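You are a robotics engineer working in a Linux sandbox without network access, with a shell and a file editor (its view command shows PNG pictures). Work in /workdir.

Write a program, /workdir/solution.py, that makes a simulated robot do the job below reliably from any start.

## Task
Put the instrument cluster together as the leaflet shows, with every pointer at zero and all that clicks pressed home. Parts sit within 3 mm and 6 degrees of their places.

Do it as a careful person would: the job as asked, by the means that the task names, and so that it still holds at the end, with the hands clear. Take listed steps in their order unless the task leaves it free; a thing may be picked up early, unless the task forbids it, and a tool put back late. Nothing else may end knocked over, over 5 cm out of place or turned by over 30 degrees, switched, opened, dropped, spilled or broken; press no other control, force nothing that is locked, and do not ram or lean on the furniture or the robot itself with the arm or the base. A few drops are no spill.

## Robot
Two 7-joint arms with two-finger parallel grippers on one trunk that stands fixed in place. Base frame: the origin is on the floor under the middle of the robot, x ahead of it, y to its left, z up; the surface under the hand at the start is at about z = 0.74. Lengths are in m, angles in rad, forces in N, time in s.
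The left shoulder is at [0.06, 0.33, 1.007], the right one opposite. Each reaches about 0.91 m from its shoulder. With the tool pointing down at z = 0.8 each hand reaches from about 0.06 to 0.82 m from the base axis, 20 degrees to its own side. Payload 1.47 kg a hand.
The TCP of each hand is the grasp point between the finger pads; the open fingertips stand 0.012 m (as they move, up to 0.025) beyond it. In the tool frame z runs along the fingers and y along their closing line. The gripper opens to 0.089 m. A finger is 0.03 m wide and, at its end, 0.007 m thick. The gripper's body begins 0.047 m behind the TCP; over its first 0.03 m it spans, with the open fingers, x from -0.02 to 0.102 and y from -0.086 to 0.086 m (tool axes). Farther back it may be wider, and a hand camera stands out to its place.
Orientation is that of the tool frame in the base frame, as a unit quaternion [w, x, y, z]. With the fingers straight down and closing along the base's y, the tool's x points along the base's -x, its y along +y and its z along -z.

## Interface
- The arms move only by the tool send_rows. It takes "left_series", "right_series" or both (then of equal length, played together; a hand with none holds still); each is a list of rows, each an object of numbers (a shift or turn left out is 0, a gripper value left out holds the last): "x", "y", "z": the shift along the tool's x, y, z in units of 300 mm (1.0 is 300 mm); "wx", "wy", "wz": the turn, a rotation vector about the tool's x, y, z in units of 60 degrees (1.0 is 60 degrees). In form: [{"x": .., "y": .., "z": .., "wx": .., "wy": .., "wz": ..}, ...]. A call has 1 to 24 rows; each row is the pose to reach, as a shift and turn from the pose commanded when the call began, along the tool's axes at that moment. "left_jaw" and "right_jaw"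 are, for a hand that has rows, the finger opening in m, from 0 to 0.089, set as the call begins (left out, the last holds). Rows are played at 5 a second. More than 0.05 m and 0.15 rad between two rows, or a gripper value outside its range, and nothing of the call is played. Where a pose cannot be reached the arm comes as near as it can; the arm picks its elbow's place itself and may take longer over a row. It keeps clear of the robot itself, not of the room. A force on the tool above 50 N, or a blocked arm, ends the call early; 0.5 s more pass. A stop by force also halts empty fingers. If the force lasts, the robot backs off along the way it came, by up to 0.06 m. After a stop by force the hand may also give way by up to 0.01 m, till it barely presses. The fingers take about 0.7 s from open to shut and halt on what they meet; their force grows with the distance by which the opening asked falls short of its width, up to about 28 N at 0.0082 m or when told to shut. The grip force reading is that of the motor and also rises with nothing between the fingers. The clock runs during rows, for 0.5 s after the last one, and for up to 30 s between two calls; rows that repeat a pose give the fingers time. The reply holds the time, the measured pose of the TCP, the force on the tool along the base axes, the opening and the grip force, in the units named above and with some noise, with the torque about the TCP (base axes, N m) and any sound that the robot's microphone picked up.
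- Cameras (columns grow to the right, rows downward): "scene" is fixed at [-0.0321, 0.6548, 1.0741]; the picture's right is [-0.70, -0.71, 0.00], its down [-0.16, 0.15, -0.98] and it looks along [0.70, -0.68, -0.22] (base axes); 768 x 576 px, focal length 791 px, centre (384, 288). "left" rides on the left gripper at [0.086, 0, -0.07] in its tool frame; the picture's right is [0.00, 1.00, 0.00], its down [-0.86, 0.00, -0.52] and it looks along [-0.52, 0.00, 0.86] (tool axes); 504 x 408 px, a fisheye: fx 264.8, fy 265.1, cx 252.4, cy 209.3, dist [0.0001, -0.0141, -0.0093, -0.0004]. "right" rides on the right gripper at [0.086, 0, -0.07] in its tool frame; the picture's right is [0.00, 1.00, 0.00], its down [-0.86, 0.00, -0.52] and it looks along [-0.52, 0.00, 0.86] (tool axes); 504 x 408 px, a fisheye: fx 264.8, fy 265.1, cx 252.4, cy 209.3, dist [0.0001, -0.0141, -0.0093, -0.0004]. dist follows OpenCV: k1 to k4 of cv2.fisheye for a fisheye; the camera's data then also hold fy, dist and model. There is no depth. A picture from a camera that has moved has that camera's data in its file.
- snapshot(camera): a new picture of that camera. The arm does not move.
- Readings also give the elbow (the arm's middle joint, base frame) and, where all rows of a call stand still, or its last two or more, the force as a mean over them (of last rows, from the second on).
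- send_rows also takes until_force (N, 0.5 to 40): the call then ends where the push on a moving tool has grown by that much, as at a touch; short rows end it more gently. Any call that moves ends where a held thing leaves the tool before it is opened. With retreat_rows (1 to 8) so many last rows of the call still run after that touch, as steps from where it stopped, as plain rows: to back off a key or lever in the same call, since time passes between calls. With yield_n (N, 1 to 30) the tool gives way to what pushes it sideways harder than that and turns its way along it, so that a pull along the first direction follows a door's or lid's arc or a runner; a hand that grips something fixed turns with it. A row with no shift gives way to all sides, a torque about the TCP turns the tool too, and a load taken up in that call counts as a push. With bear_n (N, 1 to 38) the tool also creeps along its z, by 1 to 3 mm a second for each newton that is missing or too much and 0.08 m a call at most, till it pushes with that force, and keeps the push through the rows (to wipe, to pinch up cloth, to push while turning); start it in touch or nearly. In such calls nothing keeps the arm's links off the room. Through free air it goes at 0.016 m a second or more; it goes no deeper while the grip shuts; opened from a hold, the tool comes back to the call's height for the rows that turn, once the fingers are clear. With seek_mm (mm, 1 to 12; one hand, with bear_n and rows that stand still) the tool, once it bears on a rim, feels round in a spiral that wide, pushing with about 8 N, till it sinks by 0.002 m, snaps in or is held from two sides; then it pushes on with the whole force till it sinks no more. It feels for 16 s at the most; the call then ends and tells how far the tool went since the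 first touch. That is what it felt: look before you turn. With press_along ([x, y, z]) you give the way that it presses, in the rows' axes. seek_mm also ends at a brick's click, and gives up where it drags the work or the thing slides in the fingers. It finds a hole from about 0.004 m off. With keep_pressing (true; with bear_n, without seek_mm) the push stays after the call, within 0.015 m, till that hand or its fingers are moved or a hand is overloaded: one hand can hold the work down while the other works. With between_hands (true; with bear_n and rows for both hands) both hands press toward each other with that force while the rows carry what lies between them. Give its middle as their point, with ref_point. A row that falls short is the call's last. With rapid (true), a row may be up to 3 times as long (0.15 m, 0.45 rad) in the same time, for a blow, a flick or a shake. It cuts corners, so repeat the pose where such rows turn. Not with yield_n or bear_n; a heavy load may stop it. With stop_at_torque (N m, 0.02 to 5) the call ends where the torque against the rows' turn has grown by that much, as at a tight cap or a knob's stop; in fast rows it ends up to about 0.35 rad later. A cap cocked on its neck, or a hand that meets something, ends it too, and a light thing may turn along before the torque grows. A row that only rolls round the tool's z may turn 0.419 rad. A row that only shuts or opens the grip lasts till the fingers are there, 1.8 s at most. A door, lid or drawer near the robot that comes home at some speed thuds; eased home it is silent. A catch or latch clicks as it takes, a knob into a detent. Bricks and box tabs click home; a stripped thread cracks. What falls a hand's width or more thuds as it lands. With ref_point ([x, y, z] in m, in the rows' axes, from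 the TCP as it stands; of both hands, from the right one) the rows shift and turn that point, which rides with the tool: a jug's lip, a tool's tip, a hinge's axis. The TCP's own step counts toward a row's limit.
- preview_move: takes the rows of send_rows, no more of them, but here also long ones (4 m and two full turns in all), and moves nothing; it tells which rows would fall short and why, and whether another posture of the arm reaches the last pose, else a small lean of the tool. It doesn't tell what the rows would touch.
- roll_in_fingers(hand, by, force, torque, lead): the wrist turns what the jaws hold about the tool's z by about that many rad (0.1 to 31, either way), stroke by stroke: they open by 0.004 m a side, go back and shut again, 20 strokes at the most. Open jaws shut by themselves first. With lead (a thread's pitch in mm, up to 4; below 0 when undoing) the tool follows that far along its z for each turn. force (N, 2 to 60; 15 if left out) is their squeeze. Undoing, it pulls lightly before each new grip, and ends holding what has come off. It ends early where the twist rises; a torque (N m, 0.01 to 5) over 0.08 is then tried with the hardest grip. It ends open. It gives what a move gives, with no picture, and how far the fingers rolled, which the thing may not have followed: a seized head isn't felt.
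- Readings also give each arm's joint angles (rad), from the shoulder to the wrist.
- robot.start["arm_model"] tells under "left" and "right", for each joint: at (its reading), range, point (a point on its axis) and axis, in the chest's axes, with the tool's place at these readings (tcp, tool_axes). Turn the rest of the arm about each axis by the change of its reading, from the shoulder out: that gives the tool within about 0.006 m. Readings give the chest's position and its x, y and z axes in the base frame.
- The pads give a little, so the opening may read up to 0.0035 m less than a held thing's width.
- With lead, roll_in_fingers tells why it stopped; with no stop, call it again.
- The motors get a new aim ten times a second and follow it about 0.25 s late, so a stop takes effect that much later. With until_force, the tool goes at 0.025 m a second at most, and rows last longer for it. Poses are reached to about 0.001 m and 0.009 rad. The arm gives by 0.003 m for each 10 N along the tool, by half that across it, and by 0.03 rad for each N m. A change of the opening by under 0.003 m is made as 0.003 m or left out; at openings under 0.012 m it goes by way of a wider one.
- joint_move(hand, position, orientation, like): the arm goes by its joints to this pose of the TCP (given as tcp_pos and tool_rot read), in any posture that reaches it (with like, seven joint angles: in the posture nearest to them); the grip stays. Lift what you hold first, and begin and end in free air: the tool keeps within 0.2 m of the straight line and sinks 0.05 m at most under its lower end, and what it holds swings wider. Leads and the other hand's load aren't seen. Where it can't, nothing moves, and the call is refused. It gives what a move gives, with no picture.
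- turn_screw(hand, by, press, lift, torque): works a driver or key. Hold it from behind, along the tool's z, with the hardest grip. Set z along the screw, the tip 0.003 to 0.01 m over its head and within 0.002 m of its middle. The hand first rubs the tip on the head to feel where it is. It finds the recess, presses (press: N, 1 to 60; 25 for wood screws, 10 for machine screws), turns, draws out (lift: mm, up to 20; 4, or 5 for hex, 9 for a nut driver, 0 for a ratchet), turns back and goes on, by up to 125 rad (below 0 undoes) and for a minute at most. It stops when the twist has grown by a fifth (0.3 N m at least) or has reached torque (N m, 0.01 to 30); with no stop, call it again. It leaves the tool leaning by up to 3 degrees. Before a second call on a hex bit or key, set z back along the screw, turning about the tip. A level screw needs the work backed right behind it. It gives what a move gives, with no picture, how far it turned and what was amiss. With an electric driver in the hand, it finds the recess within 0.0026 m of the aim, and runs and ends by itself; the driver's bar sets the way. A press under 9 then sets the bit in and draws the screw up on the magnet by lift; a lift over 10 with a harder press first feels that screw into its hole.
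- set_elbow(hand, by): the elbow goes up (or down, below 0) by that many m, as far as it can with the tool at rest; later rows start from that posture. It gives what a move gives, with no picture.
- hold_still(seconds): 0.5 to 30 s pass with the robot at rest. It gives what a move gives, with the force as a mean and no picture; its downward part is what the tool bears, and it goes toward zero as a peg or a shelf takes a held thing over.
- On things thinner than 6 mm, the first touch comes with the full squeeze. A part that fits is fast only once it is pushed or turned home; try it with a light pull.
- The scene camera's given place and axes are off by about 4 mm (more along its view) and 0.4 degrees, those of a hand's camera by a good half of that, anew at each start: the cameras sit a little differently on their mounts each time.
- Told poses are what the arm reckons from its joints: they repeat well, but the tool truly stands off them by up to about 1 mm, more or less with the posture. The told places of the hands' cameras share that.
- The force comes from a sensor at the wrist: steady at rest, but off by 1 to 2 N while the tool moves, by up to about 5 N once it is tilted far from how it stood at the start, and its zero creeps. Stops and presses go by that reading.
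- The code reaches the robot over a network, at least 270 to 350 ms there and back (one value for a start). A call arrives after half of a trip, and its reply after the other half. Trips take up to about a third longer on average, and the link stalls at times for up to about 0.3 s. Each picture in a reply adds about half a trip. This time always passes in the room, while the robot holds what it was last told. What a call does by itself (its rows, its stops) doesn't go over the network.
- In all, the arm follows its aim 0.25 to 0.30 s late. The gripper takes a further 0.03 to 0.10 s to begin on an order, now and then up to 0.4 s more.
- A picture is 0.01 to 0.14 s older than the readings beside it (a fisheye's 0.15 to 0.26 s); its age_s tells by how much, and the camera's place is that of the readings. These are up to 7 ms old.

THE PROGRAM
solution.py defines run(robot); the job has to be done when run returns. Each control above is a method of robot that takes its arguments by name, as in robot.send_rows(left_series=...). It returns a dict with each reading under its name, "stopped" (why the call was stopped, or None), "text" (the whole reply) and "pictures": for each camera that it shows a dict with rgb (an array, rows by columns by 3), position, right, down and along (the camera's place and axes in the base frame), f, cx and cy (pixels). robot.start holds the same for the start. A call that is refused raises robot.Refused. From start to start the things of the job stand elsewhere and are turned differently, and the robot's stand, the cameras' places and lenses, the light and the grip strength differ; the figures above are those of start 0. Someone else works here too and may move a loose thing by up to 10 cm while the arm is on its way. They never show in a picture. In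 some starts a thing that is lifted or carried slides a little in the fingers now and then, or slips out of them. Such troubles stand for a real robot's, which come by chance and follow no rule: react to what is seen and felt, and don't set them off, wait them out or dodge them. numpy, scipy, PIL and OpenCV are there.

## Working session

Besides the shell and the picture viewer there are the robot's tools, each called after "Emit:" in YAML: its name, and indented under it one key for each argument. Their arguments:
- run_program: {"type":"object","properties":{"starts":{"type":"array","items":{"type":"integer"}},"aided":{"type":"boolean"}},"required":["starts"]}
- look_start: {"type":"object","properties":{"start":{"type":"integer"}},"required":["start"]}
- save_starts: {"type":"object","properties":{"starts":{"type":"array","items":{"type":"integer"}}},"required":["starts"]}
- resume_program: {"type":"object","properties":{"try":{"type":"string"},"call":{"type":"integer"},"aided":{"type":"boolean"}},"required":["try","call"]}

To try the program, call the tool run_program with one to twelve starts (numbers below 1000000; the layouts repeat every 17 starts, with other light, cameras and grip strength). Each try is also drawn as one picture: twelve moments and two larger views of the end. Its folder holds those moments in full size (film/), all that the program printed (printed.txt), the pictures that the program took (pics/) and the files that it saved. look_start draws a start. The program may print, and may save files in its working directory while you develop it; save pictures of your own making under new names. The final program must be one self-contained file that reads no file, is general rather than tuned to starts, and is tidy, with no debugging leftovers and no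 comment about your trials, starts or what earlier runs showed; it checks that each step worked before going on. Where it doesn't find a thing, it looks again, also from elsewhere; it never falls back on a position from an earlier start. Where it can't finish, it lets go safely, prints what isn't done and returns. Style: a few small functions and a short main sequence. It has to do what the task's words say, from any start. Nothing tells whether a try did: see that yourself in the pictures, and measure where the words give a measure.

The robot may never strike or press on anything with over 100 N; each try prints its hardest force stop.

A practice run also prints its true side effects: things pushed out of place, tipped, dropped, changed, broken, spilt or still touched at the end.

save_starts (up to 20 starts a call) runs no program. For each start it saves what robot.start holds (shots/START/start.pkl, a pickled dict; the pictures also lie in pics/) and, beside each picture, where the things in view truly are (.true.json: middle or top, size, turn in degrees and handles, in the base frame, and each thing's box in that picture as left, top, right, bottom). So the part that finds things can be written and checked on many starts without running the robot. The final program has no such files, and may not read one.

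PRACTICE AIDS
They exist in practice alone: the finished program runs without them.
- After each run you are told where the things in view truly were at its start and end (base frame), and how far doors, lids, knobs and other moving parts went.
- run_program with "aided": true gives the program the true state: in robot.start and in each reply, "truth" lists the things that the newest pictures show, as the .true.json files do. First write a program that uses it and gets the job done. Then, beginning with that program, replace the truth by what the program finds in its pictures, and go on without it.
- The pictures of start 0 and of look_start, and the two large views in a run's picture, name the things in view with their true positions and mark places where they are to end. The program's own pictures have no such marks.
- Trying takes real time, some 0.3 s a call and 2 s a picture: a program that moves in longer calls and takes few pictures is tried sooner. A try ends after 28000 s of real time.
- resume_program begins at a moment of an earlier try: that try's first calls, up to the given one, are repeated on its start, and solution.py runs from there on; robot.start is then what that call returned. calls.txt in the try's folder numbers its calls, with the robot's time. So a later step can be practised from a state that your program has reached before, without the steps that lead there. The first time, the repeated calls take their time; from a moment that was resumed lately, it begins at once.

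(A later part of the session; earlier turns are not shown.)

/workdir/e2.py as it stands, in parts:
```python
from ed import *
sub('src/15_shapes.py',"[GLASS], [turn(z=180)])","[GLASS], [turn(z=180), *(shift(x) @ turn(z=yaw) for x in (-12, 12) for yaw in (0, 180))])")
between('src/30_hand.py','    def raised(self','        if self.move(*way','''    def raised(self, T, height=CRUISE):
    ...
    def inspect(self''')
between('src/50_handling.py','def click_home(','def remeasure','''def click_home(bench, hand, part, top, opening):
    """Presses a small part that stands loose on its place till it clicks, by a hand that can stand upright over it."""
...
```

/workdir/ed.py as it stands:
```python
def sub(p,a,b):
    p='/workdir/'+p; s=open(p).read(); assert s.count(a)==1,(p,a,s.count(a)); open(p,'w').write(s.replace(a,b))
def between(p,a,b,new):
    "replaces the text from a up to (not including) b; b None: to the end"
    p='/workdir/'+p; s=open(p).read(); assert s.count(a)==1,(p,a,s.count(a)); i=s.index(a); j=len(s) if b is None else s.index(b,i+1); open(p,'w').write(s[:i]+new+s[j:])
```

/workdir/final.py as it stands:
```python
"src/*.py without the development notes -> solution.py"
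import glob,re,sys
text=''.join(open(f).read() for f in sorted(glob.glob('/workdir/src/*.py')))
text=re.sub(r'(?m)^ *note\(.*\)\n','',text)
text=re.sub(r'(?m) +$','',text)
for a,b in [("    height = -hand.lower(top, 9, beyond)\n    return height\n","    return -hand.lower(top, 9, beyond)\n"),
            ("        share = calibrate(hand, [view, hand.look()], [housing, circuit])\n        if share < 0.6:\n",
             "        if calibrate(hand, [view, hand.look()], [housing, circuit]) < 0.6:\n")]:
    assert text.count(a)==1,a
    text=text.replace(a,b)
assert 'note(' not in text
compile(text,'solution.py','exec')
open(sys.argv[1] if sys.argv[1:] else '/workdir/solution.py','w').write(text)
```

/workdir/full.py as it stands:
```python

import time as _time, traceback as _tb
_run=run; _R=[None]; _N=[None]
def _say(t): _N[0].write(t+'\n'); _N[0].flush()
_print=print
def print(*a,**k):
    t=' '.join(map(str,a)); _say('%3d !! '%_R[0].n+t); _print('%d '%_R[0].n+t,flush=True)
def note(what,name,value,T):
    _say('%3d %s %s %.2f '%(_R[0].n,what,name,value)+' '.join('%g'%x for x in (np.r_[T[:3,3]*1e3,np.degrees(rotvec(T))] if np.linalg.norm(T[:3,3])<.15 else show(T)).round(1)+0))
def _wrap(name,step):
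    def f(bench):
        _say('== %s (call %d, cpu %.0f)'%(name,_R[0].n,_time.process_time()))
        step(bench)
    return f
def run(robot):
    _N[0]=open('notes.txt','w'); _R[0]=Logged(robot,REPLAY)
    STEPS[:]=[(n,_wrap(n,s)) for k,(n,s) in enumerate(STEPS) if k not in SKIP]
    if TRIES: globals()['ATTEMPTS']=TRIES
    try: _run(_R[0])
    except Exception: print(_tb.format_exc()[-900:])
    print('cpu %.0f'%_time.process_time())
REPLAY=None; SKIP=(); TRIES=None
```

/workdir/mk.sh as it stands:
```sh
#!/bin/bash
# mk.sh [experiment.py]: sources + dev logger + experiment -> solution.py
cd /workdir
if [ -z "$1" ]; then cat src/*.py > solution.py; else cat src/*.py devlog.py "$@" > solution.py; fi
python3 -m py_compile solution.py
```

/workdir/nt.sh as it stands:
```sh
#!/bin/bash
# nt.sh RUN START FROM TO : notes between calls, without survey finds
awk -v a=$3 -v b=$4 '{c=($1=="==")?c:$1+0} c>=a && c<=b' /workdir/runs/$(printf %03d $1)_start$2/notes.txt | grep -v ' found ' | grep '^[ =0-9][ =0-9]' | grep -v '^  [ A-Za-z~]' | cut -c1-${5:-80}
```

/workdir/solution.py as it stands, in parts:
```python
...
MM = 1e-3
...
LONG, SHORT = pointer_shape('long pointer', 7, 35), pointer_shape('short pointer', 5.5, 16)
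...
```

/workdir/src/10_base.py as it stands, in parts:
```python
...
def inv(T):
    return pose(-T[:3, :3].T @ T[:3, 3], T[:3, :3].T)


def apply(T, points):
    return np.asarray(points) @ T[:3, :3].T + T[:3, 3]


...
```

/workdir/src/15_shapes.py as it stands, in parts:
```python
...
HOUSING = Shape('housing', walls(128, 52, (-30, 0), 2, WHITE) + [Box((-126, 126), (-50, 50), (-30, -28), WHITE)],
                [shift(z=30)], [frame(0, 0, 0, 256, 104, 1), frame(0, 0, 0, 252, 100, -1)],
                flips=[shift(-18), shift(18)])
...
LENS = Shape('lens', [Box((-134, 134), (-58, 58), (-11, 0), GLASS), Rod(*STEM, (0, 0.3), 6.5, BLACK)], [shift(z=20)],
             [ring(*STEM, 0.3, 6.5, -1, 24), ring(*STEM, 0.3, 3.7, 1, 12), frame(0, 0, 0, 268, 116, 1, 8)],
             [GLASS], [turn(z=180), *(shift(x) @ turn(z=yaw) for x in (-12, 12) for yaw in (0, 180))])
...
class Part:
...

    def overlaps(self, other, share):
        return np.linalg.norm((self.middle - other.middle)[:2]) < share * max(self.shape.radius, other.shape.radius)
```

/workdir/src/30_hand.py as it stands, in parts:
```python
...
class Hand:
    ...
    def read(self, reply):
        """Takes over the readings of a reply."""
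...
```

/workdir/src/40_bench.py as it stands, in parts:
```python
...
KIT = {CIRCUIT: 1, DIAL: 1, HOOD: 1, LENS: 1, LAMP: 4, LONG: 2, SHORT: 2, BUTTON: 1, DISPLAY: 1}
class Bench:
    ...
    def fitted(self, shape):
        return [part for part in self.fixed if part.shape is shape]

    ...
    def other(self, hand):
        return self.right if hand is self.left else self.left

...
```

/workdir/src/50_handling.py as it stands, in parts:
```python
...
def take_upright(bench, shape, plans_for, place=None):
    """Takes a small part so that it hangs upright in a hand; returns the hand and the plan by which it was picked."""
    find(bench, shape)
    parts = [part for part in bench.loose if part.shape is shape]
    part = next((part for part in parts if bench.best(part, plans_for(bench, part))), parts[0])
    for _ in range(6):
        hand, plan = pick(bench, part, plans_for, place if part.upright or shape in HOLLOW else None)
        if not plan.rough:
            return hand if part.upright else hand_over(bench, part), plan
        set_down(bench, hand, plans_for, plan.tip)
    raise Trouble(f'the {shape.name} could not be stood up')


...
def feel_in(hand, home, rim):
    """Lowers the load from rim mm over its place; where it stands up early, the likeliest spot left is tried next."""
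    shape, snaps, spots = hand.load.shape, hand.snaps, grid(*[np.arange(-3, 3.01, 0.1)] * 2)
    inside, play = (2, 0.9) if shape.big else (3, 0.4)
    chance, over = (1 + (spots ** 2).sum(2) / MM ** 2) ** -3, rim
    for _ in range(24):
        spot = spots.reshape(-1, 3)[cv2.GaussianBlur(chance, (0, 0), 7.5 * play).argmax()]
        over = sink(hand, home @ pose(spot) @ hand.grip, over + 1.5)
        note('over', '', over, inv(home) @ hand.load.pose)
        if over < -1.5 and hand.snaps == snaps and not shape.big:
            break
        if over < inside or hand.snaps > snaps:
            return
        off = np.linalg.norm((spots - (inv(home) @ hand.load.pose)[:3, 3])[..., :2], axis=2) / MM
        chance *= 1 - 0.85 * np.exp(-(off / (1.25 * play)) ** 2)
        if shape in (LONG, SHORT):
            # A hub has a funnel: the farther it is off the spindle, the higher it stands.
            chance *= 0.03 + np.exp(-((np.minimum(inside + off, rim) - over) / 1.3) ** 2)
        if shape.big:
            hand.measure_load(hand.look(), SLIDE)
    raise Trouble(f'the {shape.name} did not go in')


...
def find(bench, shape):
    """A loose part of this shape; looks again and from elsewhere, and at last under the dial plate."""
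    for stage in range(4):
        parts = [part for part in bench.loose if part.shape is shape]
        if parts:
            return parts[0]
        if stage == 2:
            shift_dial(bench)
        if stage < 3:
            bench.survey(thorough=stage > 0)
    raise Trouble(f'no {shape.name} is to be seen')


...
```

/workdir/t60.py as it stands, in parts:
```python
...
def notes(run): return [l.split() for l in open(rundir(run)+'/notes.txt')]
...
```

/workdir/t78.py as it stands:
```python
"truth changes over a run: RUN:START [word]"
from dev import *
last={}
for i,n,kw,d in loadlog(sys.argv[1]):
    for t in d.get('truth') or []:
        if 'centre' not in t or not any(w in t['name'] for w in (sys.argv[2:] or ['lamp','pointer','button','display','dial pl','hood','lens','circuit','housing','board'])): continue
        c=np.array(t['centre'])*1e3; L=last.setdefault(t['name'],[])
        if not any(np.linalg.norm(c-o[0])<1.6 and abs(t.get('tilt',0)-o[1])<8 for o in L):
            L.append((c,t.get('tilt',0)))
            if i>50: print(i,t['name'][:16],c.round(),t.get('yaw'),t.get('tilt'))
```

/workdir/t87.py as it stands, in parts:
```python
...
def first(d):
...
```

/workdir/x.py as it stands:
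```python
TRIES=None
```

View /workdir/v/a.png

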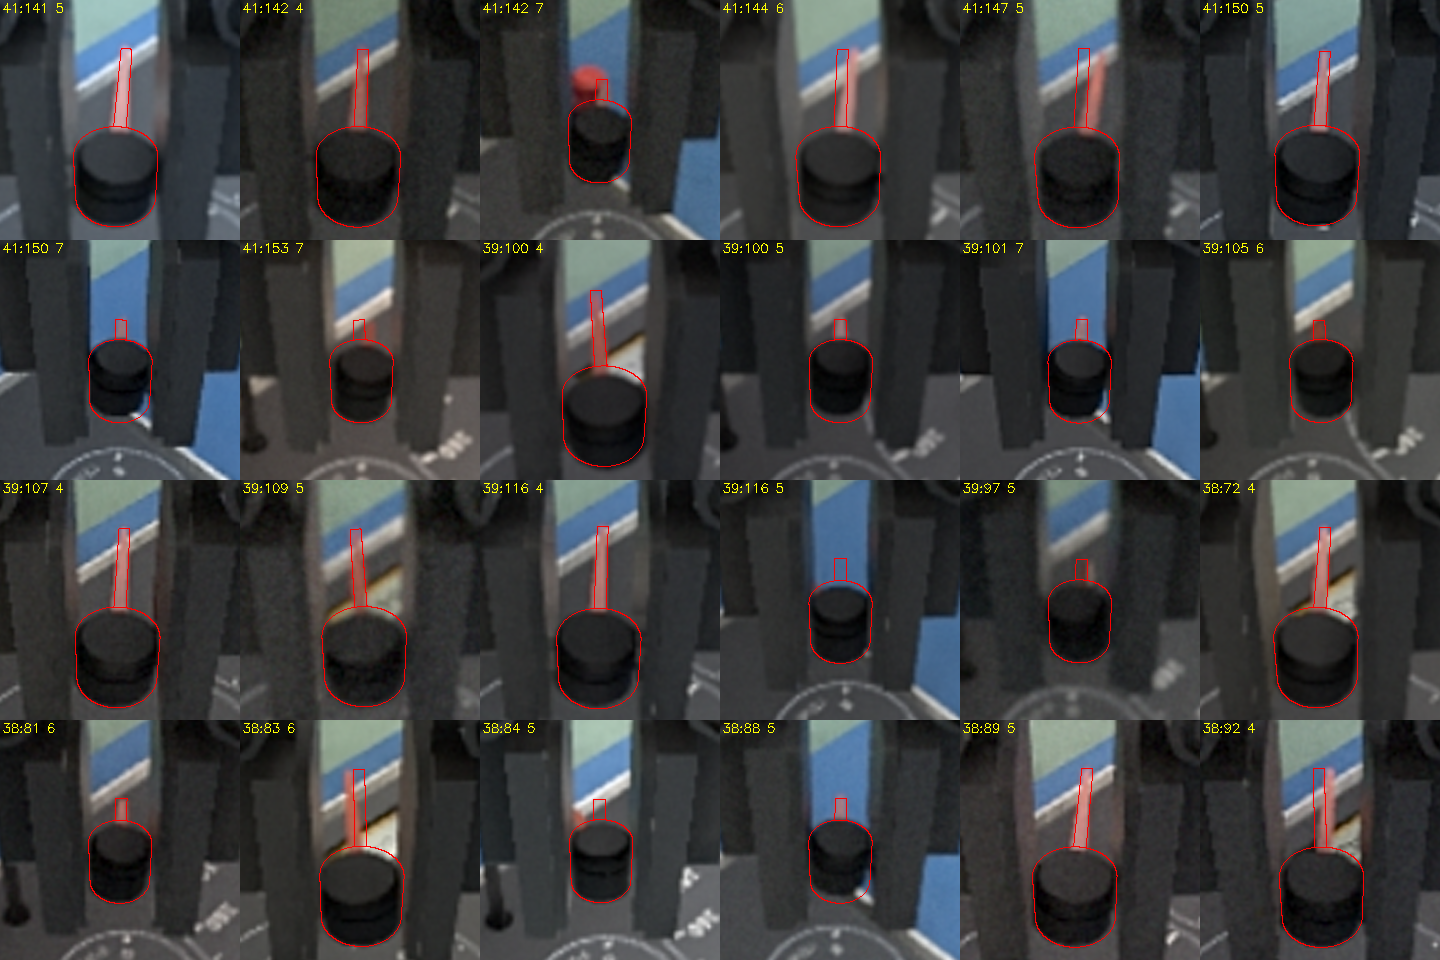

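```bash
cd /workdir && cat devlog.py; ./nt.sh 41 144 634 1200 100 | head -90
```

```text
import pickle as _pk, glob as _glob, os as _os
from PIL import Image as _Image
np.set_printoptions(suppress=True,precision=3,linewidth=200)
def show(T): return np.r_[T[:3,3]*1e3,heading(T),np.degrees(np.arccos(np.clip(T[2,2],-1,1)))].round(2)
def off(A,B):
    D=inv(A)@B; return np.r_[D[:3,3]*1e3,np.degrees(rotvec(D))].round(2)
def at(x,y,z,yaw=-90): return pose((x,y,z))@turn(z=yaw)
class Logged:
    """development only: records every call and reply; replays an earlier log up to a call"""
    def __init__(s,robot,replay=None):
        s._r=robot; s.Refused=robot.Refused; s.n=0; s.f=open('log.pkl','wb'); s.old=[]; _os.makedirs('lp',exist_ok=True)
        if replay:
            s.dir=sorted(_glob.glob('/workdir/runs/'+(replay[0] if isinstance(replay[0],str) else '%03d_*'%replay[0])))[0]; f=open(s.dir+'/log.pkl','rb')
            s.old=[_pk.load(f) for k in range(replay[1]+1)]
            s.start=s._old('start',{})
        else:
            s.start=robot.start; s._put('start',{},robot.start)
    def _old(s,name,kw):
        n,was,kw0,d=s.old[s.n]
        assert was==name,(n,was,name)
        _pk.dump((n,was,kw0,d),s.f); s.f.flush()
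        if 'refused' in d: raise s.Refused(d['refused'])
        d=dict(d); d['pictures']={c:dict(p,rgb=np.array(_Image.open(_glob.glob('/workdir/runs/*/lp/'+p['key'])[0]).convert('RGB'))) for c,p in d['pictures'].items()}
        return d
    def _put(s,name,kw,r):
        d={k:v for k,v in r.items() if k!='pictures'}; d['pictures']={}
        for c,p in (r.get('pictures') or {}).items():
            key='%03d_%s_%s.png'%(s.n,c,_os.urandom(3).hex()); cv2.imwrite('lp/'+key,p['rgb'][...,::-1],[cv2.IMWRITE_PNG_COMPRESSION,1])
            d['pictures'][c]=dict({a:b for a,b in p.items() if a!='rgb'},key=key)
        _pk.dump((s.n,name,kw,d),s.f); s.f.flush()
    def __getattr__(s,name):
        fn=getattr(s._r,name)
        def call(**kw):
            s.n+=1
            if s.n<len(s.old): return s._old(name,kw)
            try: r=fn(**kw)
            except s.Refused as e:
                s._put(name,kw,{'refused':str(e)}); raise
            s._put(name,kw,r); return r
        return call
def told(h):
    import re
    t=[l for l in h.text.split('\n') if not re.match(r'(left_|right_|time_s|chest|.* joints allow)',l)]
    print('  ',h.robot.n,h.side,show(h.pose)[:3],'F',h.force,'w',round(h.width,1),' | '.join(t)[:400])
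634  ERR 0.00 0 0 0 0 180 0
634 !! pointer: the long pointer did not click
== pointer (call 638, cpu 246)
720 plan left 2.69 454.2 44.8 804.8 18.1 180
720 plan left 2.69 454.2 44.8 804.8 18.1 180
726 inspect long pointer 0.84 453.6 44.2 786 -162.2 0
726 plan left 3.32 453.6 44.2 804.8 17.8 180
728 still long pointer 0.71 -0.8 -0.5 0 0 0 0.6
728 hole long pointer -0.00 454.2 44.9 785.8 -161.7 0
737 in hand long pointer 0.73 -0.3 -0.1 -0.3 0 0 0.3
737 remeasure dial plate 0.61 0.5 -1.2 -0.2 0 0 0
739 touch long pointer -8.09 457.2 13.8 818.9 -44.8 179.7
739  ERR 0.00 0 0 0 0 180 0
739 !! pointer: something is in the way of the long pointer
741 plan left 1.25 465.6 132.2 776.5 0.4 180
== pointer (call 750, cpu 394)
776 plan left 1.25 464.9 132.3 776.9 0.1 180
776 plan left 1.25 464.9 132.3 776.9 0.1 180
782 inspect long pointer 0.86 464.2 132.2 756.6 179.4 0
782 plan left 1.25 464.2 132.1 776.4 -0.6 180
784 still long pointer 0.81 -0.8 -0.4 0 0 0 0.8
784 hole long pointer 0.01 465 132.5 757.4 -179.8 0
793 in hand long pointer 0.77 0.1 -0.4 -0.2 0 0 -0.1
793 remeasure dial plate 0.63 -0.2 0.2 -0.3 0 0 0.1
794 touch long pointer -8.18 455.9 15.1 818.9 -45.3 179.7
794  ERR 0.00 0 0 0 0 180 0
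794 !! pointer: something is in the way of the long pointer
796 plan left 1.25 413.2 216 776.6 81.6 180
== pointer (call 805, cpu 443)
831 plan left 1.25 412.9 216.2 776.9 81.7 180
831 plan left 1.25 412.9 216.2 776.9 81.7 180
837 inspect long pointer 0.83 413 213.8 756.3 -99.1 0
837 plan left 1.25 413.2 213.8 776.3 80.5 180
839 still long pointer 0.78 -1.7 -0.6 -0.1 0 0 1
839 hole long pointer 0.02 412.8 215.6 757.2 -98.5 0
848 in hand long pointer 0.77 -1.7 -0.1 -0.1 0 0 2.1
848 remeasure dial plate 0.60 0.3 0 0.2 0 0 -0.1
850 touch long pointer -7.70 457.6 13.4 818.3 -43.3 180
850  ERR 0.00 0 0 0 0 180 0
850 !! pointer: something is in the way of the long pointer
852 plan left 1.25 416 267.4 776.3 73.4 180
== pointer (call 861, cpu 490)
889 plan left 1.25 415.3 265.6 776.9 71.3 180
889 plan left 1.25 415.3 265.6 776.9 71.3 180
895 inspect long pointer 0.84 415.6 265.1 756.2 -108.4 0
895 plan left 1.25 415.7 265 776.3 71.1 180
897 still long pointer 0.84 -1.3 -0.7 -0.1 0 0 0.6
897 hole long pointer 0.00 415.5 266.5 757.2 -108.3 0
906 in hand long pointer 0.77 -1.6 0 0.1 0 0 -0.5
906 remeasure dial plate 0.61 -0.1 0.1 -0.1 0 0 0
908 touch long pointer -7.13 457.9 12.7 818.4 -45.4 179.7
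908  ERR 0.00 0 0 0 0 180 0
908 !! pointer: something is in the way of the long pointer
910 plan None inf 454 146 757.9 -102.8 0
910 plan left 2.01 464.7 140.9 777 31.8 180
919 !! Not done: pointer, pointer, pointer, pointer, hood, lens, catches of the lens, button, return
919 !! cpu 549
```

```bash
cd /workdir && cp -r src old/src_041 && cat > e_.py <<'E'
from ed import *
sub('src/50_handling.py','''    """A loose part of this shape; looks again and from elsewhere, and at last under the dial plate."""
    for stage in range(4):
        parts = [part for part in bench.loose if part.shape is shape]
        if parts:
            return parts[0]
''','''    """The loose parts of this shape; looks again and from elsewhere, and at last under the dial plate.

    One that is missing may have fallen into the housing, where it would be in the way; so those come first.
    """
    for stage in range(4):
        parts = [part for part in bench.loose if part.shape is shape]
        if parts and (stage != 1 or len(parts + bench.fitted(shape)) == KIT[shape]):
            return sorted(parts, key=bench.fitted(HOUSING)[0].covers, reverse=True)
''')
sub('src/50_handling.py','''    find(bench, shape)
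    parts = [part for part in bench.loose if part.shape is shape]
''','''    parts = find(bench, shape)
''')
sub('src/15_shapes.py','''    def overlaps(self, other, share):''','''    def covers(self, other):
        return all(np.abs(apply(inv(self.pose), other.middle)[:2]) < self.shape.hull[:, :2].max(0))

    def overlaps(self, other, share):''')
E
python3 e_.py; grep -n "find(bench" src/*.py; head -5 runs/041_start144/calls.txt | cut -c1-150; sed -n 458,464p runs/041_start144/calls.txt | cut -c1-150
```

```text
src/50_handling.py:249:    parts = find(bench, shape)
src/50_handling.py:369:def find(bench, shape):
src/55_lens.py:114:    lens, home = find(bench, LENS), lens_place(bench)
src/60_steps.py:51:    part, housing = find(bench, shape), bench.fitted(HOUSING)[0]
1 3.3 s joint_move
2 4.6 s send_rows
3 5.8 s send_rows
4 11.0 s joint_move
5 12.4 s send_rows
458 887.7 s send_rows
459 888.0 s snapshot
460 889.8 s send_rows
461 891.2 s send_rows
462 893.9 s joint_move
463 895.3 s send_rows
464 897.5 s send_rows
```

```bash
cd /workdir && cat src/55_lens.py src/10_base.py
```

```text
# ---------------------------------------------------------------- the lens

CORNERS = (shift(-134, -58), shift(134, 58))
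DIAGONAL = unit(np.array([134.0, 58, 0]))


class Cradle:
    """The lens is wider than the fingers open: each hand cradles one of two opposite corners between its fingers."""

    def __init__(self, bench, places):
        self.hands, tips = bench.hands, tip_length(24)
        left = [turn(z=45) @ shift(12, 0, -depth) @ turn(y=-lean) @ DOWN @ turn(z=180) @ shift(-15, 0, 0.9 - tips)
                for lean, depth in ((20, 5), (26, 4.5), (31, 3))]
        right = [turn(z=225) @ shift(12) @ turn(y=lean) @ DOWN @ shift(15, 0, 8 - tips) for lean in (0, 9, 18)]
        self.holds = []
        for hand, corner, holds in zip(self.hands, CORNERS, (left, right)):
            easy = [hold for hold in holds if min(hand.arm.spare(T @ corner @ hold) for T in places) > 0.02]
            self.holds.append(easy[0] if easy else holds[-1])

    def around(self, lens, x, y):
        """The tool poses that stand this far (mm) outside the corners of a lens."""
        return [lens @ corner @ shift(sign * x, sign * y) @ hold
                for corner, sign, hold in zip(CORNERS, (-1, 1), self.holds)]

    def move(self, stations, step, **options):
        """Moves both hands together through pairs of poses; tells whether they got there."""
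        path = [[hand.aim for hand in self.hands]]
        for goals in stations:
            starts = path[-1]
            count = int(max(apart(start, goal)[0] for start, goal in zip(starts, goals)) / step) + 1
            path += [[blend(start, goal, (k + 1) / count) for start, goal in zip(starts, goals)] for k in range(count)]
        path = path[1:] + path[-1:]
        for first in range(0, len(path), 24):
            paths = list(zip(*path[first:first + 24]))
            reply = self.hands[0].robot.send_rows(**{hand.side + '_series': hand.rows(rows)
                                                     for hand, rows in zip(self.hands, paths)}, **options)
            if not all([hand.arrive(reply, rows[-1]) for hand, rows in zip(self.hands, paths)]):
                return False
        return True

    def held(self):
        """The pose of the lens between the hands, and how far they stand outside its corners (mm)."""
        return between(*(hand.pose @ inv(hold) for hand, hold in zip(self.hands, self.holds)))

    def squeeze(self):
        return (self.hands[1].force - self.hands[0].force) @ self.held()[0][:3, :3] @ DIAGONAL / 2

    def feel_height(self, lens):
        """Stretched out so far, the left hand feels for the kit board beside the lens to make sure of its height."""
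        left, beside = self.hands[0], self.around(lens @ shift(25, -32), 0, 0)[0]
        clearance = apply(beside, gripper_shape(24).hull)[:, 2].min() - (lens[2, 3] - 20 * MM)
        error = touch(left, pose((0, 0, -clearance)) @ beside, 24) * -beside[2, 2]
        left.move(left.aim @ shift(z=-45))
        if abs(error) < 6:
            self.holds[0] = shift(z=error) @ self.holds[0]

    def take(self, lens):
        """Lays the fingers against the long sides first, which turns the lens a little, and then against its ends."""
        turned = lens @ turn(z=-1.8)
        if not self.move([self.around(lens, 7, 7)], 5, until_force=4):
            raise Trouble('the fingers met something at the lens')
        self.move([self.around(turned, 5, 0)], 1.5, until_force=4)
        self.move([self.around(turned, -5, 0)], 0.7, until_force=2)
        for _ in range(6):
            self.carry(self.held()[0], 1)
            if self.squeeze() > 2.8:
                return
        raise Trouble('the lens is not between the hands')

    def carry(self, goal, step, **options):
        """Carries the lens in short stretches, and keeps the squeeze at about 5 N."""
        for stretches in range(int(apart(self.held()[0], goal)[0] / 60) + 1, 0, -1):
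            (lens, gap), squeeze = self.held(), self.squeeze()
            note('carry', '%.1f' % gap, squeeze, lens)
            if abs(gap) > 3.5:
                raise Trouble('the lens is not between the hands')
            gap += np.clip((squeeze - 5) / 3, -1, 1)
            self.move([self.around(blend(lens, goal, 1 / stretches), *gap * DIAGONAL[:2])], step, **options)

    def shake(self, lens, radius):
        """Pushes the lens, which lies loose on the hood, round in a circle so that it drops over the hood's edge."""
        circle = [lens @ shift(radius * np.cos(a), radius * np.sin(a)) for a in np.radians(range(0, 541, 45))]
        self.move([self.around(lens, 7, 7)], 4, until_force=6)
        self.move([self.around(T, 1.5, 1.5) for T in (lens, *circle, lens)], 1.7, until_force=8)

    def leave(self):
        lens = self.held()[0]
        self.move([self.around(lens, 8, 8), self.around(lens, 8, 8), self.around(shift(z=55) @ lens, 8, 8)], 6)

    def come(self, lens):
        for hand, goal in zip(self.hands[::-1], self.around(shift(z=30) @ lens, 7, 7)[::-1]):
            hand.go(goal, jaw=24)


def between(a, b):
    """The pose of a lens with its cradled corners at two poses, and how far these lie outside them (mm)."""
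    way = (b - a)[:3, 3]
    yaw = np.degrees(np.arctan2(way[1], way[0]) - np.arctan2(DIAGONAL[1], DIAGONAL[0]))
    return pose((a + b)[:3, 3] / 2) @ turn(z=yaw), np.linalg.norm(way) / 2 / MM - np.hypot(134, 58)


def lens_place(bench):
    """Where the lens belongs, each hand measuring the hood for its own corner."""
    hood, corners = bench.fitted(HOOD)[0], []
    for hand, corner in zip(bench.hands, CORNERS):
        views = bench.overlook(hand, hood.pose @ shift(-50 * hand.arm.sense))
        corners.append(remeasure(bench, views, hood) @ shift(z=2) @ corner)
    return between(*corners)[0]


def lay_lens(bench):
    lens, home = find(bench, LENS), lens_place(bench)
    bench.inspect(bench.overlook(bench.right, lens.pose @ shift(40)), lens)
    cradle = Cradle(bench, [lens.pose, home])
    cradle.feel_height(lens.pose)
    cradle.come(lens.pose)
    cradle.take(lens.pose)
    start = cradle.held()[0]
    for goal, step in ((shift(z=15) @ start, 3), (pose((0, 0, (home - start)[2, 3] + 25 * MM)) @ start, 8),
                       (home @ shift(z=25), 12), (home @ shift(z=18), 3), (home @ shift(z=14), 2)):
        cradle.carry(goal, step)
    if cradle.squeeze() < 1.5:
        raise Trouble('the lens slipped')
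    cradle.carry(home @ shift(z=-1), 1.5, until_force=2)
    note('lens', 'down', 0, inv(home) @ cradle.held()[0])
    if (cradle.held()[0] - home)[2, 3] > 4.5 * MM:
        cradle.shake(home @ shift(z=8), 4)
    cradle.leave()
    lens.pose = home
    bench.fix(lens)


def click_lens(bench):
    """Presses the lens home once it is felt to have dropped onto its catches."""
    lens, right = bench.fitted(LENS)[0].pose, bench.right
    for radius in (4.5, 6, 7):
        height = touch(bench.use(right), lens @ tips_on((0, 0, 0), 270))
        if height < -3:
            raise Trouble('the lens is not on the hood')
        if height < 4.3:
            break
        right.move(right.aim @ shift(z=-40))
        cradle = Cradle(bench, [lens])
        cradle.come(lens @ shift(z=8))
        cradle.shake(lens @ shift(z=8), radius)
        cradle.leave()
    else:
        raise Trouble('the lens does not drop over the hood')
    snaps = right.snaps + 2
    for x in (-100, 100, None):
        if press_home(right, snaps):
            return
        if x is not None:
            touch(right, lens @ tips_on((x * MM, 0, 0), 270))
    raise Trouble('the lens did not click twice')
"""Puts the instrument cluster together in the order of the leaflet.

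Poses are 4x4 matrices. Part frames have x to the right and y to the rear of the
finished cluster and z up; their measures are given in mm.
"""
from collections import namedtuple
from functools import lru_cache, partial
from itertools import product

import cv2
import numpy as np
from scipy.spatial.transform import Rotation

MM = 1e-3


class Trouble(Exception):
    """A step did not work out."""


# ---------------------------------------------------------------- poses

def pose(position=(0, 0, 0), rotation=np.eye(3)):
    T = np.eye(4)
    T[:3, :3], T[:3, 3] = rotation, position
    return T


def shift(x=0.0, y=0.0, z=0.0):
    """A shift in mm."""
    return pose(np.array([x, y, z]) * MM)


def spin(vector):
    """A turn by a rotation vector in rad."""
    return pose(rotation=cv2.Rodrigues(np.array(vector, float))[0])


def turn(x=0.0, y=0.0, z=0.0):
    """A turn by a rotation vector in degrees."""
    return spin(np.radians([x, y, z]))


def inv(T):
    return pose(-T[:3, :3].T @ T[:3, 3], T[:3, :3].T)


def apply(T, points):
    return np.asarray(points) @ T[:3, :3].T + T[:3, 3]


def rotvec(T):
    return Rotation.from_matrix(T[:3, :3]).as_rotvec()


def unit(v):
    return v / (np.linalg.norm(v, axis=-1, keepdims=True) + 1e-12)


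def grid(xs, ys):
    """Points in the plane z = 0, rows by columns, from coordinates in mm."""
    return np.stack(np.broadcast_arrays(xs[None], ys[:, None], 0.0), -1) * MM


def heading(T):
    return np.degrees(np.arctan2(T[1, 0], T[0, 0]))


def tilt(T):
    return np.degrees(np.arccos(np.clip(T[2, 2], -1, 1)))


def level(T):
    return pose(T[:3, 3]) @ turn(z=heading(T))


def apart(A, B):
    """The distance in mm and the angle in degrees between two poses."""
    return np.linalg.norm(A[:3, 3] - B[:3, 3]) / MM, np.degrees(np.linalg.norm(rotvec(inv(A) @ B)))


def blend(A, B, t):
    T = A @ spin(rotvec(inv(A) @ B) * t)
    T[:3, 3] = A[:3, 3] + t * (B[:3, 3] - A[:3, 3])
    return T


def sweep(A, B, roll):
    """Poses from A to B that turn about their own z the way round that comes nearest to roll (rad)."""
    D = inv(A) @ B
    twist = np.arctan2(D[1, 0] - D[0, 1], D[0, 0] + D[1, 1])
    twist += 2 * np.pi * round((roll - twist) / (2 * np.pi))
    return [blend(A, B @ spin((0, 0, -twist)), t) @ spin((0, 0, twist * t)) for t in np.linspace(0, 1, 4)]


DOWN = turn(y=180)
CAMERA = shift(85.6, 0, -69.9) @ turn(y=-31.15) @ turn(z=90)


def hand_at(position, yaw=0.0, lean=0.0):
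    """A tool pose pointing down; at yaw 0 its camera is on the robot's side, and lean tips it forward."""
    return pose(position) @ turn(z=yaw) @ turn(y=-lean) @ DOWN


def tip_length(width):
    """How far the fingertips stand beyond the TCP (mm) at this opening (mm)."""
    return np.sqrt(55 ** 2 - (width / 2 - 9) ** 2) - 29.0


def pinch(width, depth, yaw=0.0, offset=0.0, lean=0.0):
    """A tool pose that grips the origin, offset mm toward the camera and depth mm over the fingers' lowest corner."""
    a = np.radians(lean)
    beyond = (depth - (15.5 - np.sign(lean) * offset) * abs(np.sin(a))) / np.cos(a)
    return hand_at((0, 0, 0), yaw, lean) @ shift(-offset, 0, beyond - tip_length(width))
```

```bash
cd /workdir && cat > e_.py <<'E'
from ed import *
sub('src/55_lens.py','find(bench, LENS), lens_place','find(bench, LENS)[0], lens_place')
sub('src/60_steps.py','find(bench, shape), bench.fitted','find(bench, shape)[0], bench.fitted')
E
python3 e_.py; echo "REPLAY=('041_start144',461); SKIP=(10,11,12,13,14,15,16)" > x.py; ./mk.sh full.py x.py
```

```text
(no output)
```

Emit:
resume_program:
  try: "041_start144"
  call: 459
  aided: true

```text
start 144: the program ran to its end; ended at 1235 s after 163 calls; force stops 0; side effects: none; picture: runs/042_start144/film.png
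truly, at the start (base frame, m): cluster circuit board middle [0.603, -0.03, 0.786], turned -90.0 degrees; dial plate middle [0.626, 0.278, 0.759], turned 77.0 degrees; blue dial lamp middle [0.391, 0.218, 0.754], turned 70.0 degrees; blue dial lamp middle [0.378, 0.084, 0.754], turned 21.0 degrees; blue dial lamp middle [0.566, 0.116, 0.754], turned -78.0 degrees; blue dial lamp middle [0.481, 0.293, 0.755], turned 151.0 degrees; mileage display middle [0.37, 0.354, 0.756], turned 145.0 degrees; long orange pointer middle [0.444, 0.179, 0.759], turned -90.0 degrees; long orange pointer middle [0.444, 0.287, 0.759], turned -90.0 degrees; short orange pointer middle [0.45, 0.227, 0.759], turned -90.0 degrees; short orange pointer middle [0.45, 0.335, 0.759], turned -90.0 degrees; black cluster hood middle [0.385, -0.37, 0.759], turned 85.0 degrees; clear cluster lens middle [0.607, -0.379, 0.763], turned -95.0 degrees; red trip button middle [0.364, 0.265, 0.754], turned -31.0 degrees; cluster housing middle [0.453, -0.03, 0.763], turned -90.0 degrees; wide blue kit board middle [0.515, 0.108, 0.75], turned -90.0 degrees
truly, at the end (base frame, m): cluster circuit board middle [0.454, -0.03, 0.782], turned -90.0 degrees; dial plate middle [0.454, -0.03, 0.773], turned -90.0 degrees; mileage display middle [0.421, -0.03, 0.763], turned -91.0 degrees; long orange pointer middle [0.452, -0.07, 0.783], turned -90.0 degrees; long orange pointer middle [0.451, 0.026, 0.783], turned -90.0 degrees; short orange pointer middle [0.45, 0.227, 0.759], turned -90.0 degrees; short orange pointer middle [0.45, 0.335, 0.759], turned -90.0 degrees; black cluster hood middle [0.385, -0.37, 0.759], turned 85.0 degrees; clear cluster lens middle [0.607, -0.379, 0.763], turned -95.0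 degrees; red trip button middle [0.364, 0.265, 0.754], turned -31.0 degrees; cluster housing middle [0.453, -0.03, 0.763], turned -90.0 degrees; wide blue kit board middle [0.515, 0.108, 0.75], turned -90.0 degrees; small blue kit board middle [0.527, -0.372, 0.753], turned -95.0 degrees; cluster leaflet middle [0.828, -0.082, 0.873], turned -91.0 degrees
461 pointer: the pointer is not on its spindle
624 All parts are fitted.
624 cpu 290
```

```bash
cd /workdir && ./nt.sh 42 144 455 700 100; python3 t78.py 42:144 2>&1 | grep -i "pointer" | awk '$1>455' | head -30
```

```text
457 on  4.40 -0.5 -0.5 -3.3 0 0.3 -0.1
458 on  3.30 -0.4 -0.5 -2.9 -0.4 -0.4 0.4
458 over  2.90 1 -1 2.9 0.4 -0.4 -0.4
461  ERR 0.00 0 0 0 0 180 0
461 !! pointer: the pointer is not on its spindle
== pointer (call 466, cpu 162)
546 plan left 1.25 460 19.8 804.4 -48.8 180
546 plan left 1.25 460 19.8 804.4 -48.8 180
552 inspect long pointer 0.81 459.7 18.9 788.3 130.1 0
552 plan left 1.25 460 19.4 804.6 -49.7 180
554 still long pointer 0.86 1.5 0.5 0 0 0 0
554 hole long pointer -0.02 458.6 20.3 785.6 130.3 0
561 in hand long pointer 0.70 -0.7 0.2 -0.2 0 0 -1.1
561 remeasure dial plate 0.65 0 0.1 0.2 0 0 0.2
564 touch long pointer 1.88 456.6 15.3 808.4 -46 179.9
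567 over  1.10 0.1 0.3 1.1 0 0 0.1
570 needle long pointer 0.40 -0.1 0.1 -0.1 0 0 0.1
570 plan left 1.25 459.1 18.8 811.8 -46.3 180
574 top  1.95 459.1 18.8 811.8 -46.3 180
580 needle long pointer 0.46 -0.7 -0.3 -0.1 0 0 -0.4
== pointer (call 580, cpu 284)
580 plan left 1.25 453 170.5 782.7 -44.8 180
580 plan left 1.25 453 170.5 782.7 -44.8 180
586 inspect long pointer 0.82 452.9 170.4 763.7 134.4 0
586 plan left 1.25 452.9 170.4 782.8 -45.6 180
588 still long pointer 0.72 -1.4 -0.5 -0.1 0 0 1.1
588 hole long pointer -0.13 454.2 169.7 763.8 135.5 0
597 in hand long pointer 0.59 -1.4 0 -0.4 0 0 0.7
597 remeasure dial plate 0.61 0.4 0.6 1.1 0 0 0
600 touch long pointer -0.56 457.6 -80.7 812.8 -44.4 179.9
603 over  1.90 -0.2 -0.2 1.9 0.1 0 0
606 needle long pointer 0.54 -0.8 -0.1 -0.2 0 0 -5.9
614 needle long pointer 0.62 -1.8 -0.3 -0.3 0 0 0.5
614 plan left 1.25 461.1 -78.6 812.7 -45.1 180
618 top  1.16 461.1 -78.6 812.7 -45.1 180
624 needle long pointer 0.54 0.7 0 0.1 0 0 -0.5
624 !! All parts are fitted.
624 !! cpu 290
```

```bash
cd /workdir && cat > t122.py <<'E'
import pickle,glob,numpy as np
D=[r[0] for r in pickle.load(open('v/inhand.pkl','rb'))]
R=[]
for run,c,kind,q,t,w in D:
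    a,b=run.split(':'); L=open('runs/%03d_start%s/notes.txt'%(int(a),b)).read().split('\n')
    k=[i for i,l in enumerate(L) if l.split()[:3]==[str(c),'in','hand']][0]; ov=[]; ons=[]; nd=[]
    for l in L[k:]:
        if l.startswith('=='): break
        w_=l.split()
        if w_[1:2]==['over']: ov.append(float(w_[2]))
        if w_[1:2]==['on'] : ons.append((len(ov),float(w_[2])))
        if w_[1:2]==['needle']: nd.append(float(w_[-1]))
    R.append((t['tilt'],ov[-1] if ov else 9,len(ov)))
    if ov and ov[-1]>1.9: print(run,kind,'tilt',t['tilt'],ov[-3:],[o for n,o in ons if n==len(ov)-1],'needle',nd)
R=np.array(R)
for lo,hi in((0,1),(2,4),(5,7)):
    m=(R[:,0]>=lo)&(R[:,0]<=hi); print(lo,hi,m.sum(),'jam',(R[m,1]>1.9).sum(),'tries',R[m,2].mean())
E
python3 t122.py
```

```text
41:140 long tilt 1 [3.5, 3.0] [3.2] needle [-0.2, -0.1]
41:140 short tilt 1 [3.2, 3.6, 3.0] [4.1, 3.4] needle [0.9, 1.0]
41:141 short tilt 1 [4.0, 2.7] [3.1] needle [-0.8, -1.2]
41:142 long tilt 0 [3.0, 2.8] [2.8] needle [2.0, 2.0]
41:143 long tilt 1 [3.7, 2.9] [2.7] needle [-0.2, -0.1]
41:144 long tilt 6 [4.9, 4.9, 2.9] [4.4, 3.3] needle []
41:144 long tilt 1 [5.3, 5.1, 2.6] [2.6] needle [8.8, 27.4, 28.5, 22.0, 3.1]
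41:153 short tilt 7 [2.9] [3.0] needle [-11.0, -1.0, -0.3]
41:154 long tilt 0 [3.5, 2.9] [4.6, 3.1] needle [0.7, 1.3]
39:108 long tilt 1 [2.8] [2.7] needle [0.4, 0.5]
39:108 short tilt 1 [2.9] [3.0] needle [1.6, 1.2]
39:108 short tilt 3 [3.1, 3.7, 2.9] [3.3] needle [2.4, 0.9, 0.5]
39:109 long tilt 2 [5.5, 2.9] [4.5, 3.1] needle [9.3, 1.3, 0.7]
39:95 short tilt 1 [2.6] [3.0] needle [1.0, 1.2]
39:98 short tilt 3 [3.8, 2.9] [3.3] needle [-1.4, -0.6]
38:80 long tilt 0 [2.8] [3.7, 2.8] needle [0.4, 0.6]
38:81 short tilt 0 [3.1, 3.0] [3.2] needle [-1.2, -2.0]
38:84 long tilt 3 [3.6, 2.4] [3.7, 2.8] needle [-1.9, -2.0]
38:88 short tilt 5 [2.9] [2.6] needle [0.3, 0.1]
38:89 short tilt 0 [3.0] [3.2] needle [0.0, 0.1]
38:90 long tilt 0 [2.9] [3.0] needle [0.0, -0.2]
38:90 short tilt 0 [2.9] [3.0] needle [0.8, 0.5]
38:99 long tilt 1 [3.0] [2.7] needle [11.9, 1.5, 1.7]
38:99 short tilt 0 [3.2, 4.7, 2.6] [2.6] needle [-0.1, 0.1]
0 1 110 jam 21 tries 1.8
2 4 18 jam 4 tries 1.6111111111111112
5 7 18 jam 3 tries 1.5555555555555556
```

```bash
cd /workdir && cat > e_.py <<'E'
from ed import *
sub('src/50_handling.py','''    """Lowers the load from rim mm over its place; where it stands up early, the likeliest spot left is tried next."""
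''','''    """Lowers the load from rim mm over its place; where it stands up early, the likeliest spot left is tried next.

    A pointer's hub has a funnel: the farther it is off the spindle, the higher it stands. It may topple
    from the funnel's neck, so at first that depth is not taken for enough.
    """
''')
sub('src/50_handling.py','''    chance, over = (1 + (spots ** 2).sum(2) / MM ** 2) ** -3, rim
    for _ in range(24):
''','''    chance, over, funnel = (1 + (spots ** 2).sum(2) / MM ** 2) ** -3, rim, shape in (LONG, SHORT)
    for attempt in range(24):
''')
sub('src/50_handling.py','''        if over < inside or hand.snaps > snaps:
''','''        if over < inside - 0.8 * (funnel and attempt < 8) or hand.snaps > snaps:
''')
sub('src/50_handling.py','''        if shape in (LONG, SHORT):
            # A hub has a funnel: the farther it is off the spindle, the higher it stands.
''','''        if funnel:
''')
E
python3 e_.py; echo "TRIES=None" > x.py; python3 final.py && awk 'length>120' solution.py; grep -nE "note|truth|open\(|pickle|start [0-9]|trial|debug|traceback" solution.py; python3 -m pyflakes solution.py 2>&1 | head; wc -l solution.py; diff old/solution_040.py solution.py
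```

```text
python3.13: No module named pyflakes
1881 solution.py
357a358,360
>     def covers(self, other):
>         return all(np.abs(apply(inv(self.pose), other.middle)[:2]) < self.shape.hull[:, :2].max(0))
> 
1082c1085,1088
<     """Looks at a part from near by, takes it by the best of the plans and lifts it; returns the hand and the plan."""
---
>     """Looks at a part from near by, takes it by the best of the plans and lifts it; returns the hand and the plan.
> 
>     The more often it has looked, the less readily it leaves the part to the other hand.
>     """
1088c1094,1095
<         plan = bench.best(part, plans_for(bench, part), place)
---
>         plans = [way._replace(cost=way.cost + 4 * attempt * (way.hand is not hand)) for way in plans_for(bench, part)]
>         plan = bench.best(part, plans, place, margin=1 - 0.08 * attempt)
1305,1306c1312
<     find(bench, shape)
<     parts = [part for part in bench.loose if part.shape is shape]
---
>     parts = find(bench, shape)
1341c1347,1351
<     """Lowers the load from rim mm over its place; where it stands up early, the likeliest spot left is tried next."""
---
>     """Lowers the load from rim mm over its place; where it stands up early, the likeliest spot left is tried next.
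> 
>     A pointer's hub has a funnel: the farther it is off the spindle, the higher it stands. It may topple
>     from the funnel's neck, so at first that depth is not taken for enough.
>     """
1344,1345c1354,1355
<     chance, over = (1 + (spots ** 2).sum(2) / MM ** 2) ** -3, rim
<     for _ in range(24):
---
>     chance, over, funnel = (1 + (spots ** 2).sum(2) / MM ** 2) ** -3, rim, shape in (LONG, SHORT)
>     for attempt in range(24):
1350c1360
<         if over < inside or hand.snaps > snaps:
---
>         if over < inside - 0.8 * (funnel and attempt < 8) or hand.snaps > snaps:
1354,1355c1364
<         if shape in (LONG, SHORT):
<             # A hub has a funnel: the farther it is off the spindle, the higher it stands.
---
>         if funnel:
1421c1430,1433
<     """A loose part of this shape; looks again and from elsewhere, and at last under the dial plate."""
---
>     """The loose parts of this shape; looks again and from elsewhere, and at last under the dial plate.
> 
>     One that is missing may have fallen into the housing, where it would be in the way; so those come first.
>     """
1424,1425c1436,1437
<         if parts:
<             return parts[0]
---
>         if parts and (stage != 1 or len(parts + bench.fitted(shape)) == KIT[shape]):
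>             return sorted(parts, key=bench.fitted(HOUSING)[0].covers, reverse=True)
1563c1575
<     lens, home = find(bench, LENS), lens_place(bench)
---
>     lens, home = find(bench, LENS)[0], lens_place(bench)
1654c1666
<     part, housing = find(bench, shape), bench.fitted(HOUSING)[0]
---
>     part, housing = find(bench, shape)[0], bench.fitted(HOUSING)[0]
```

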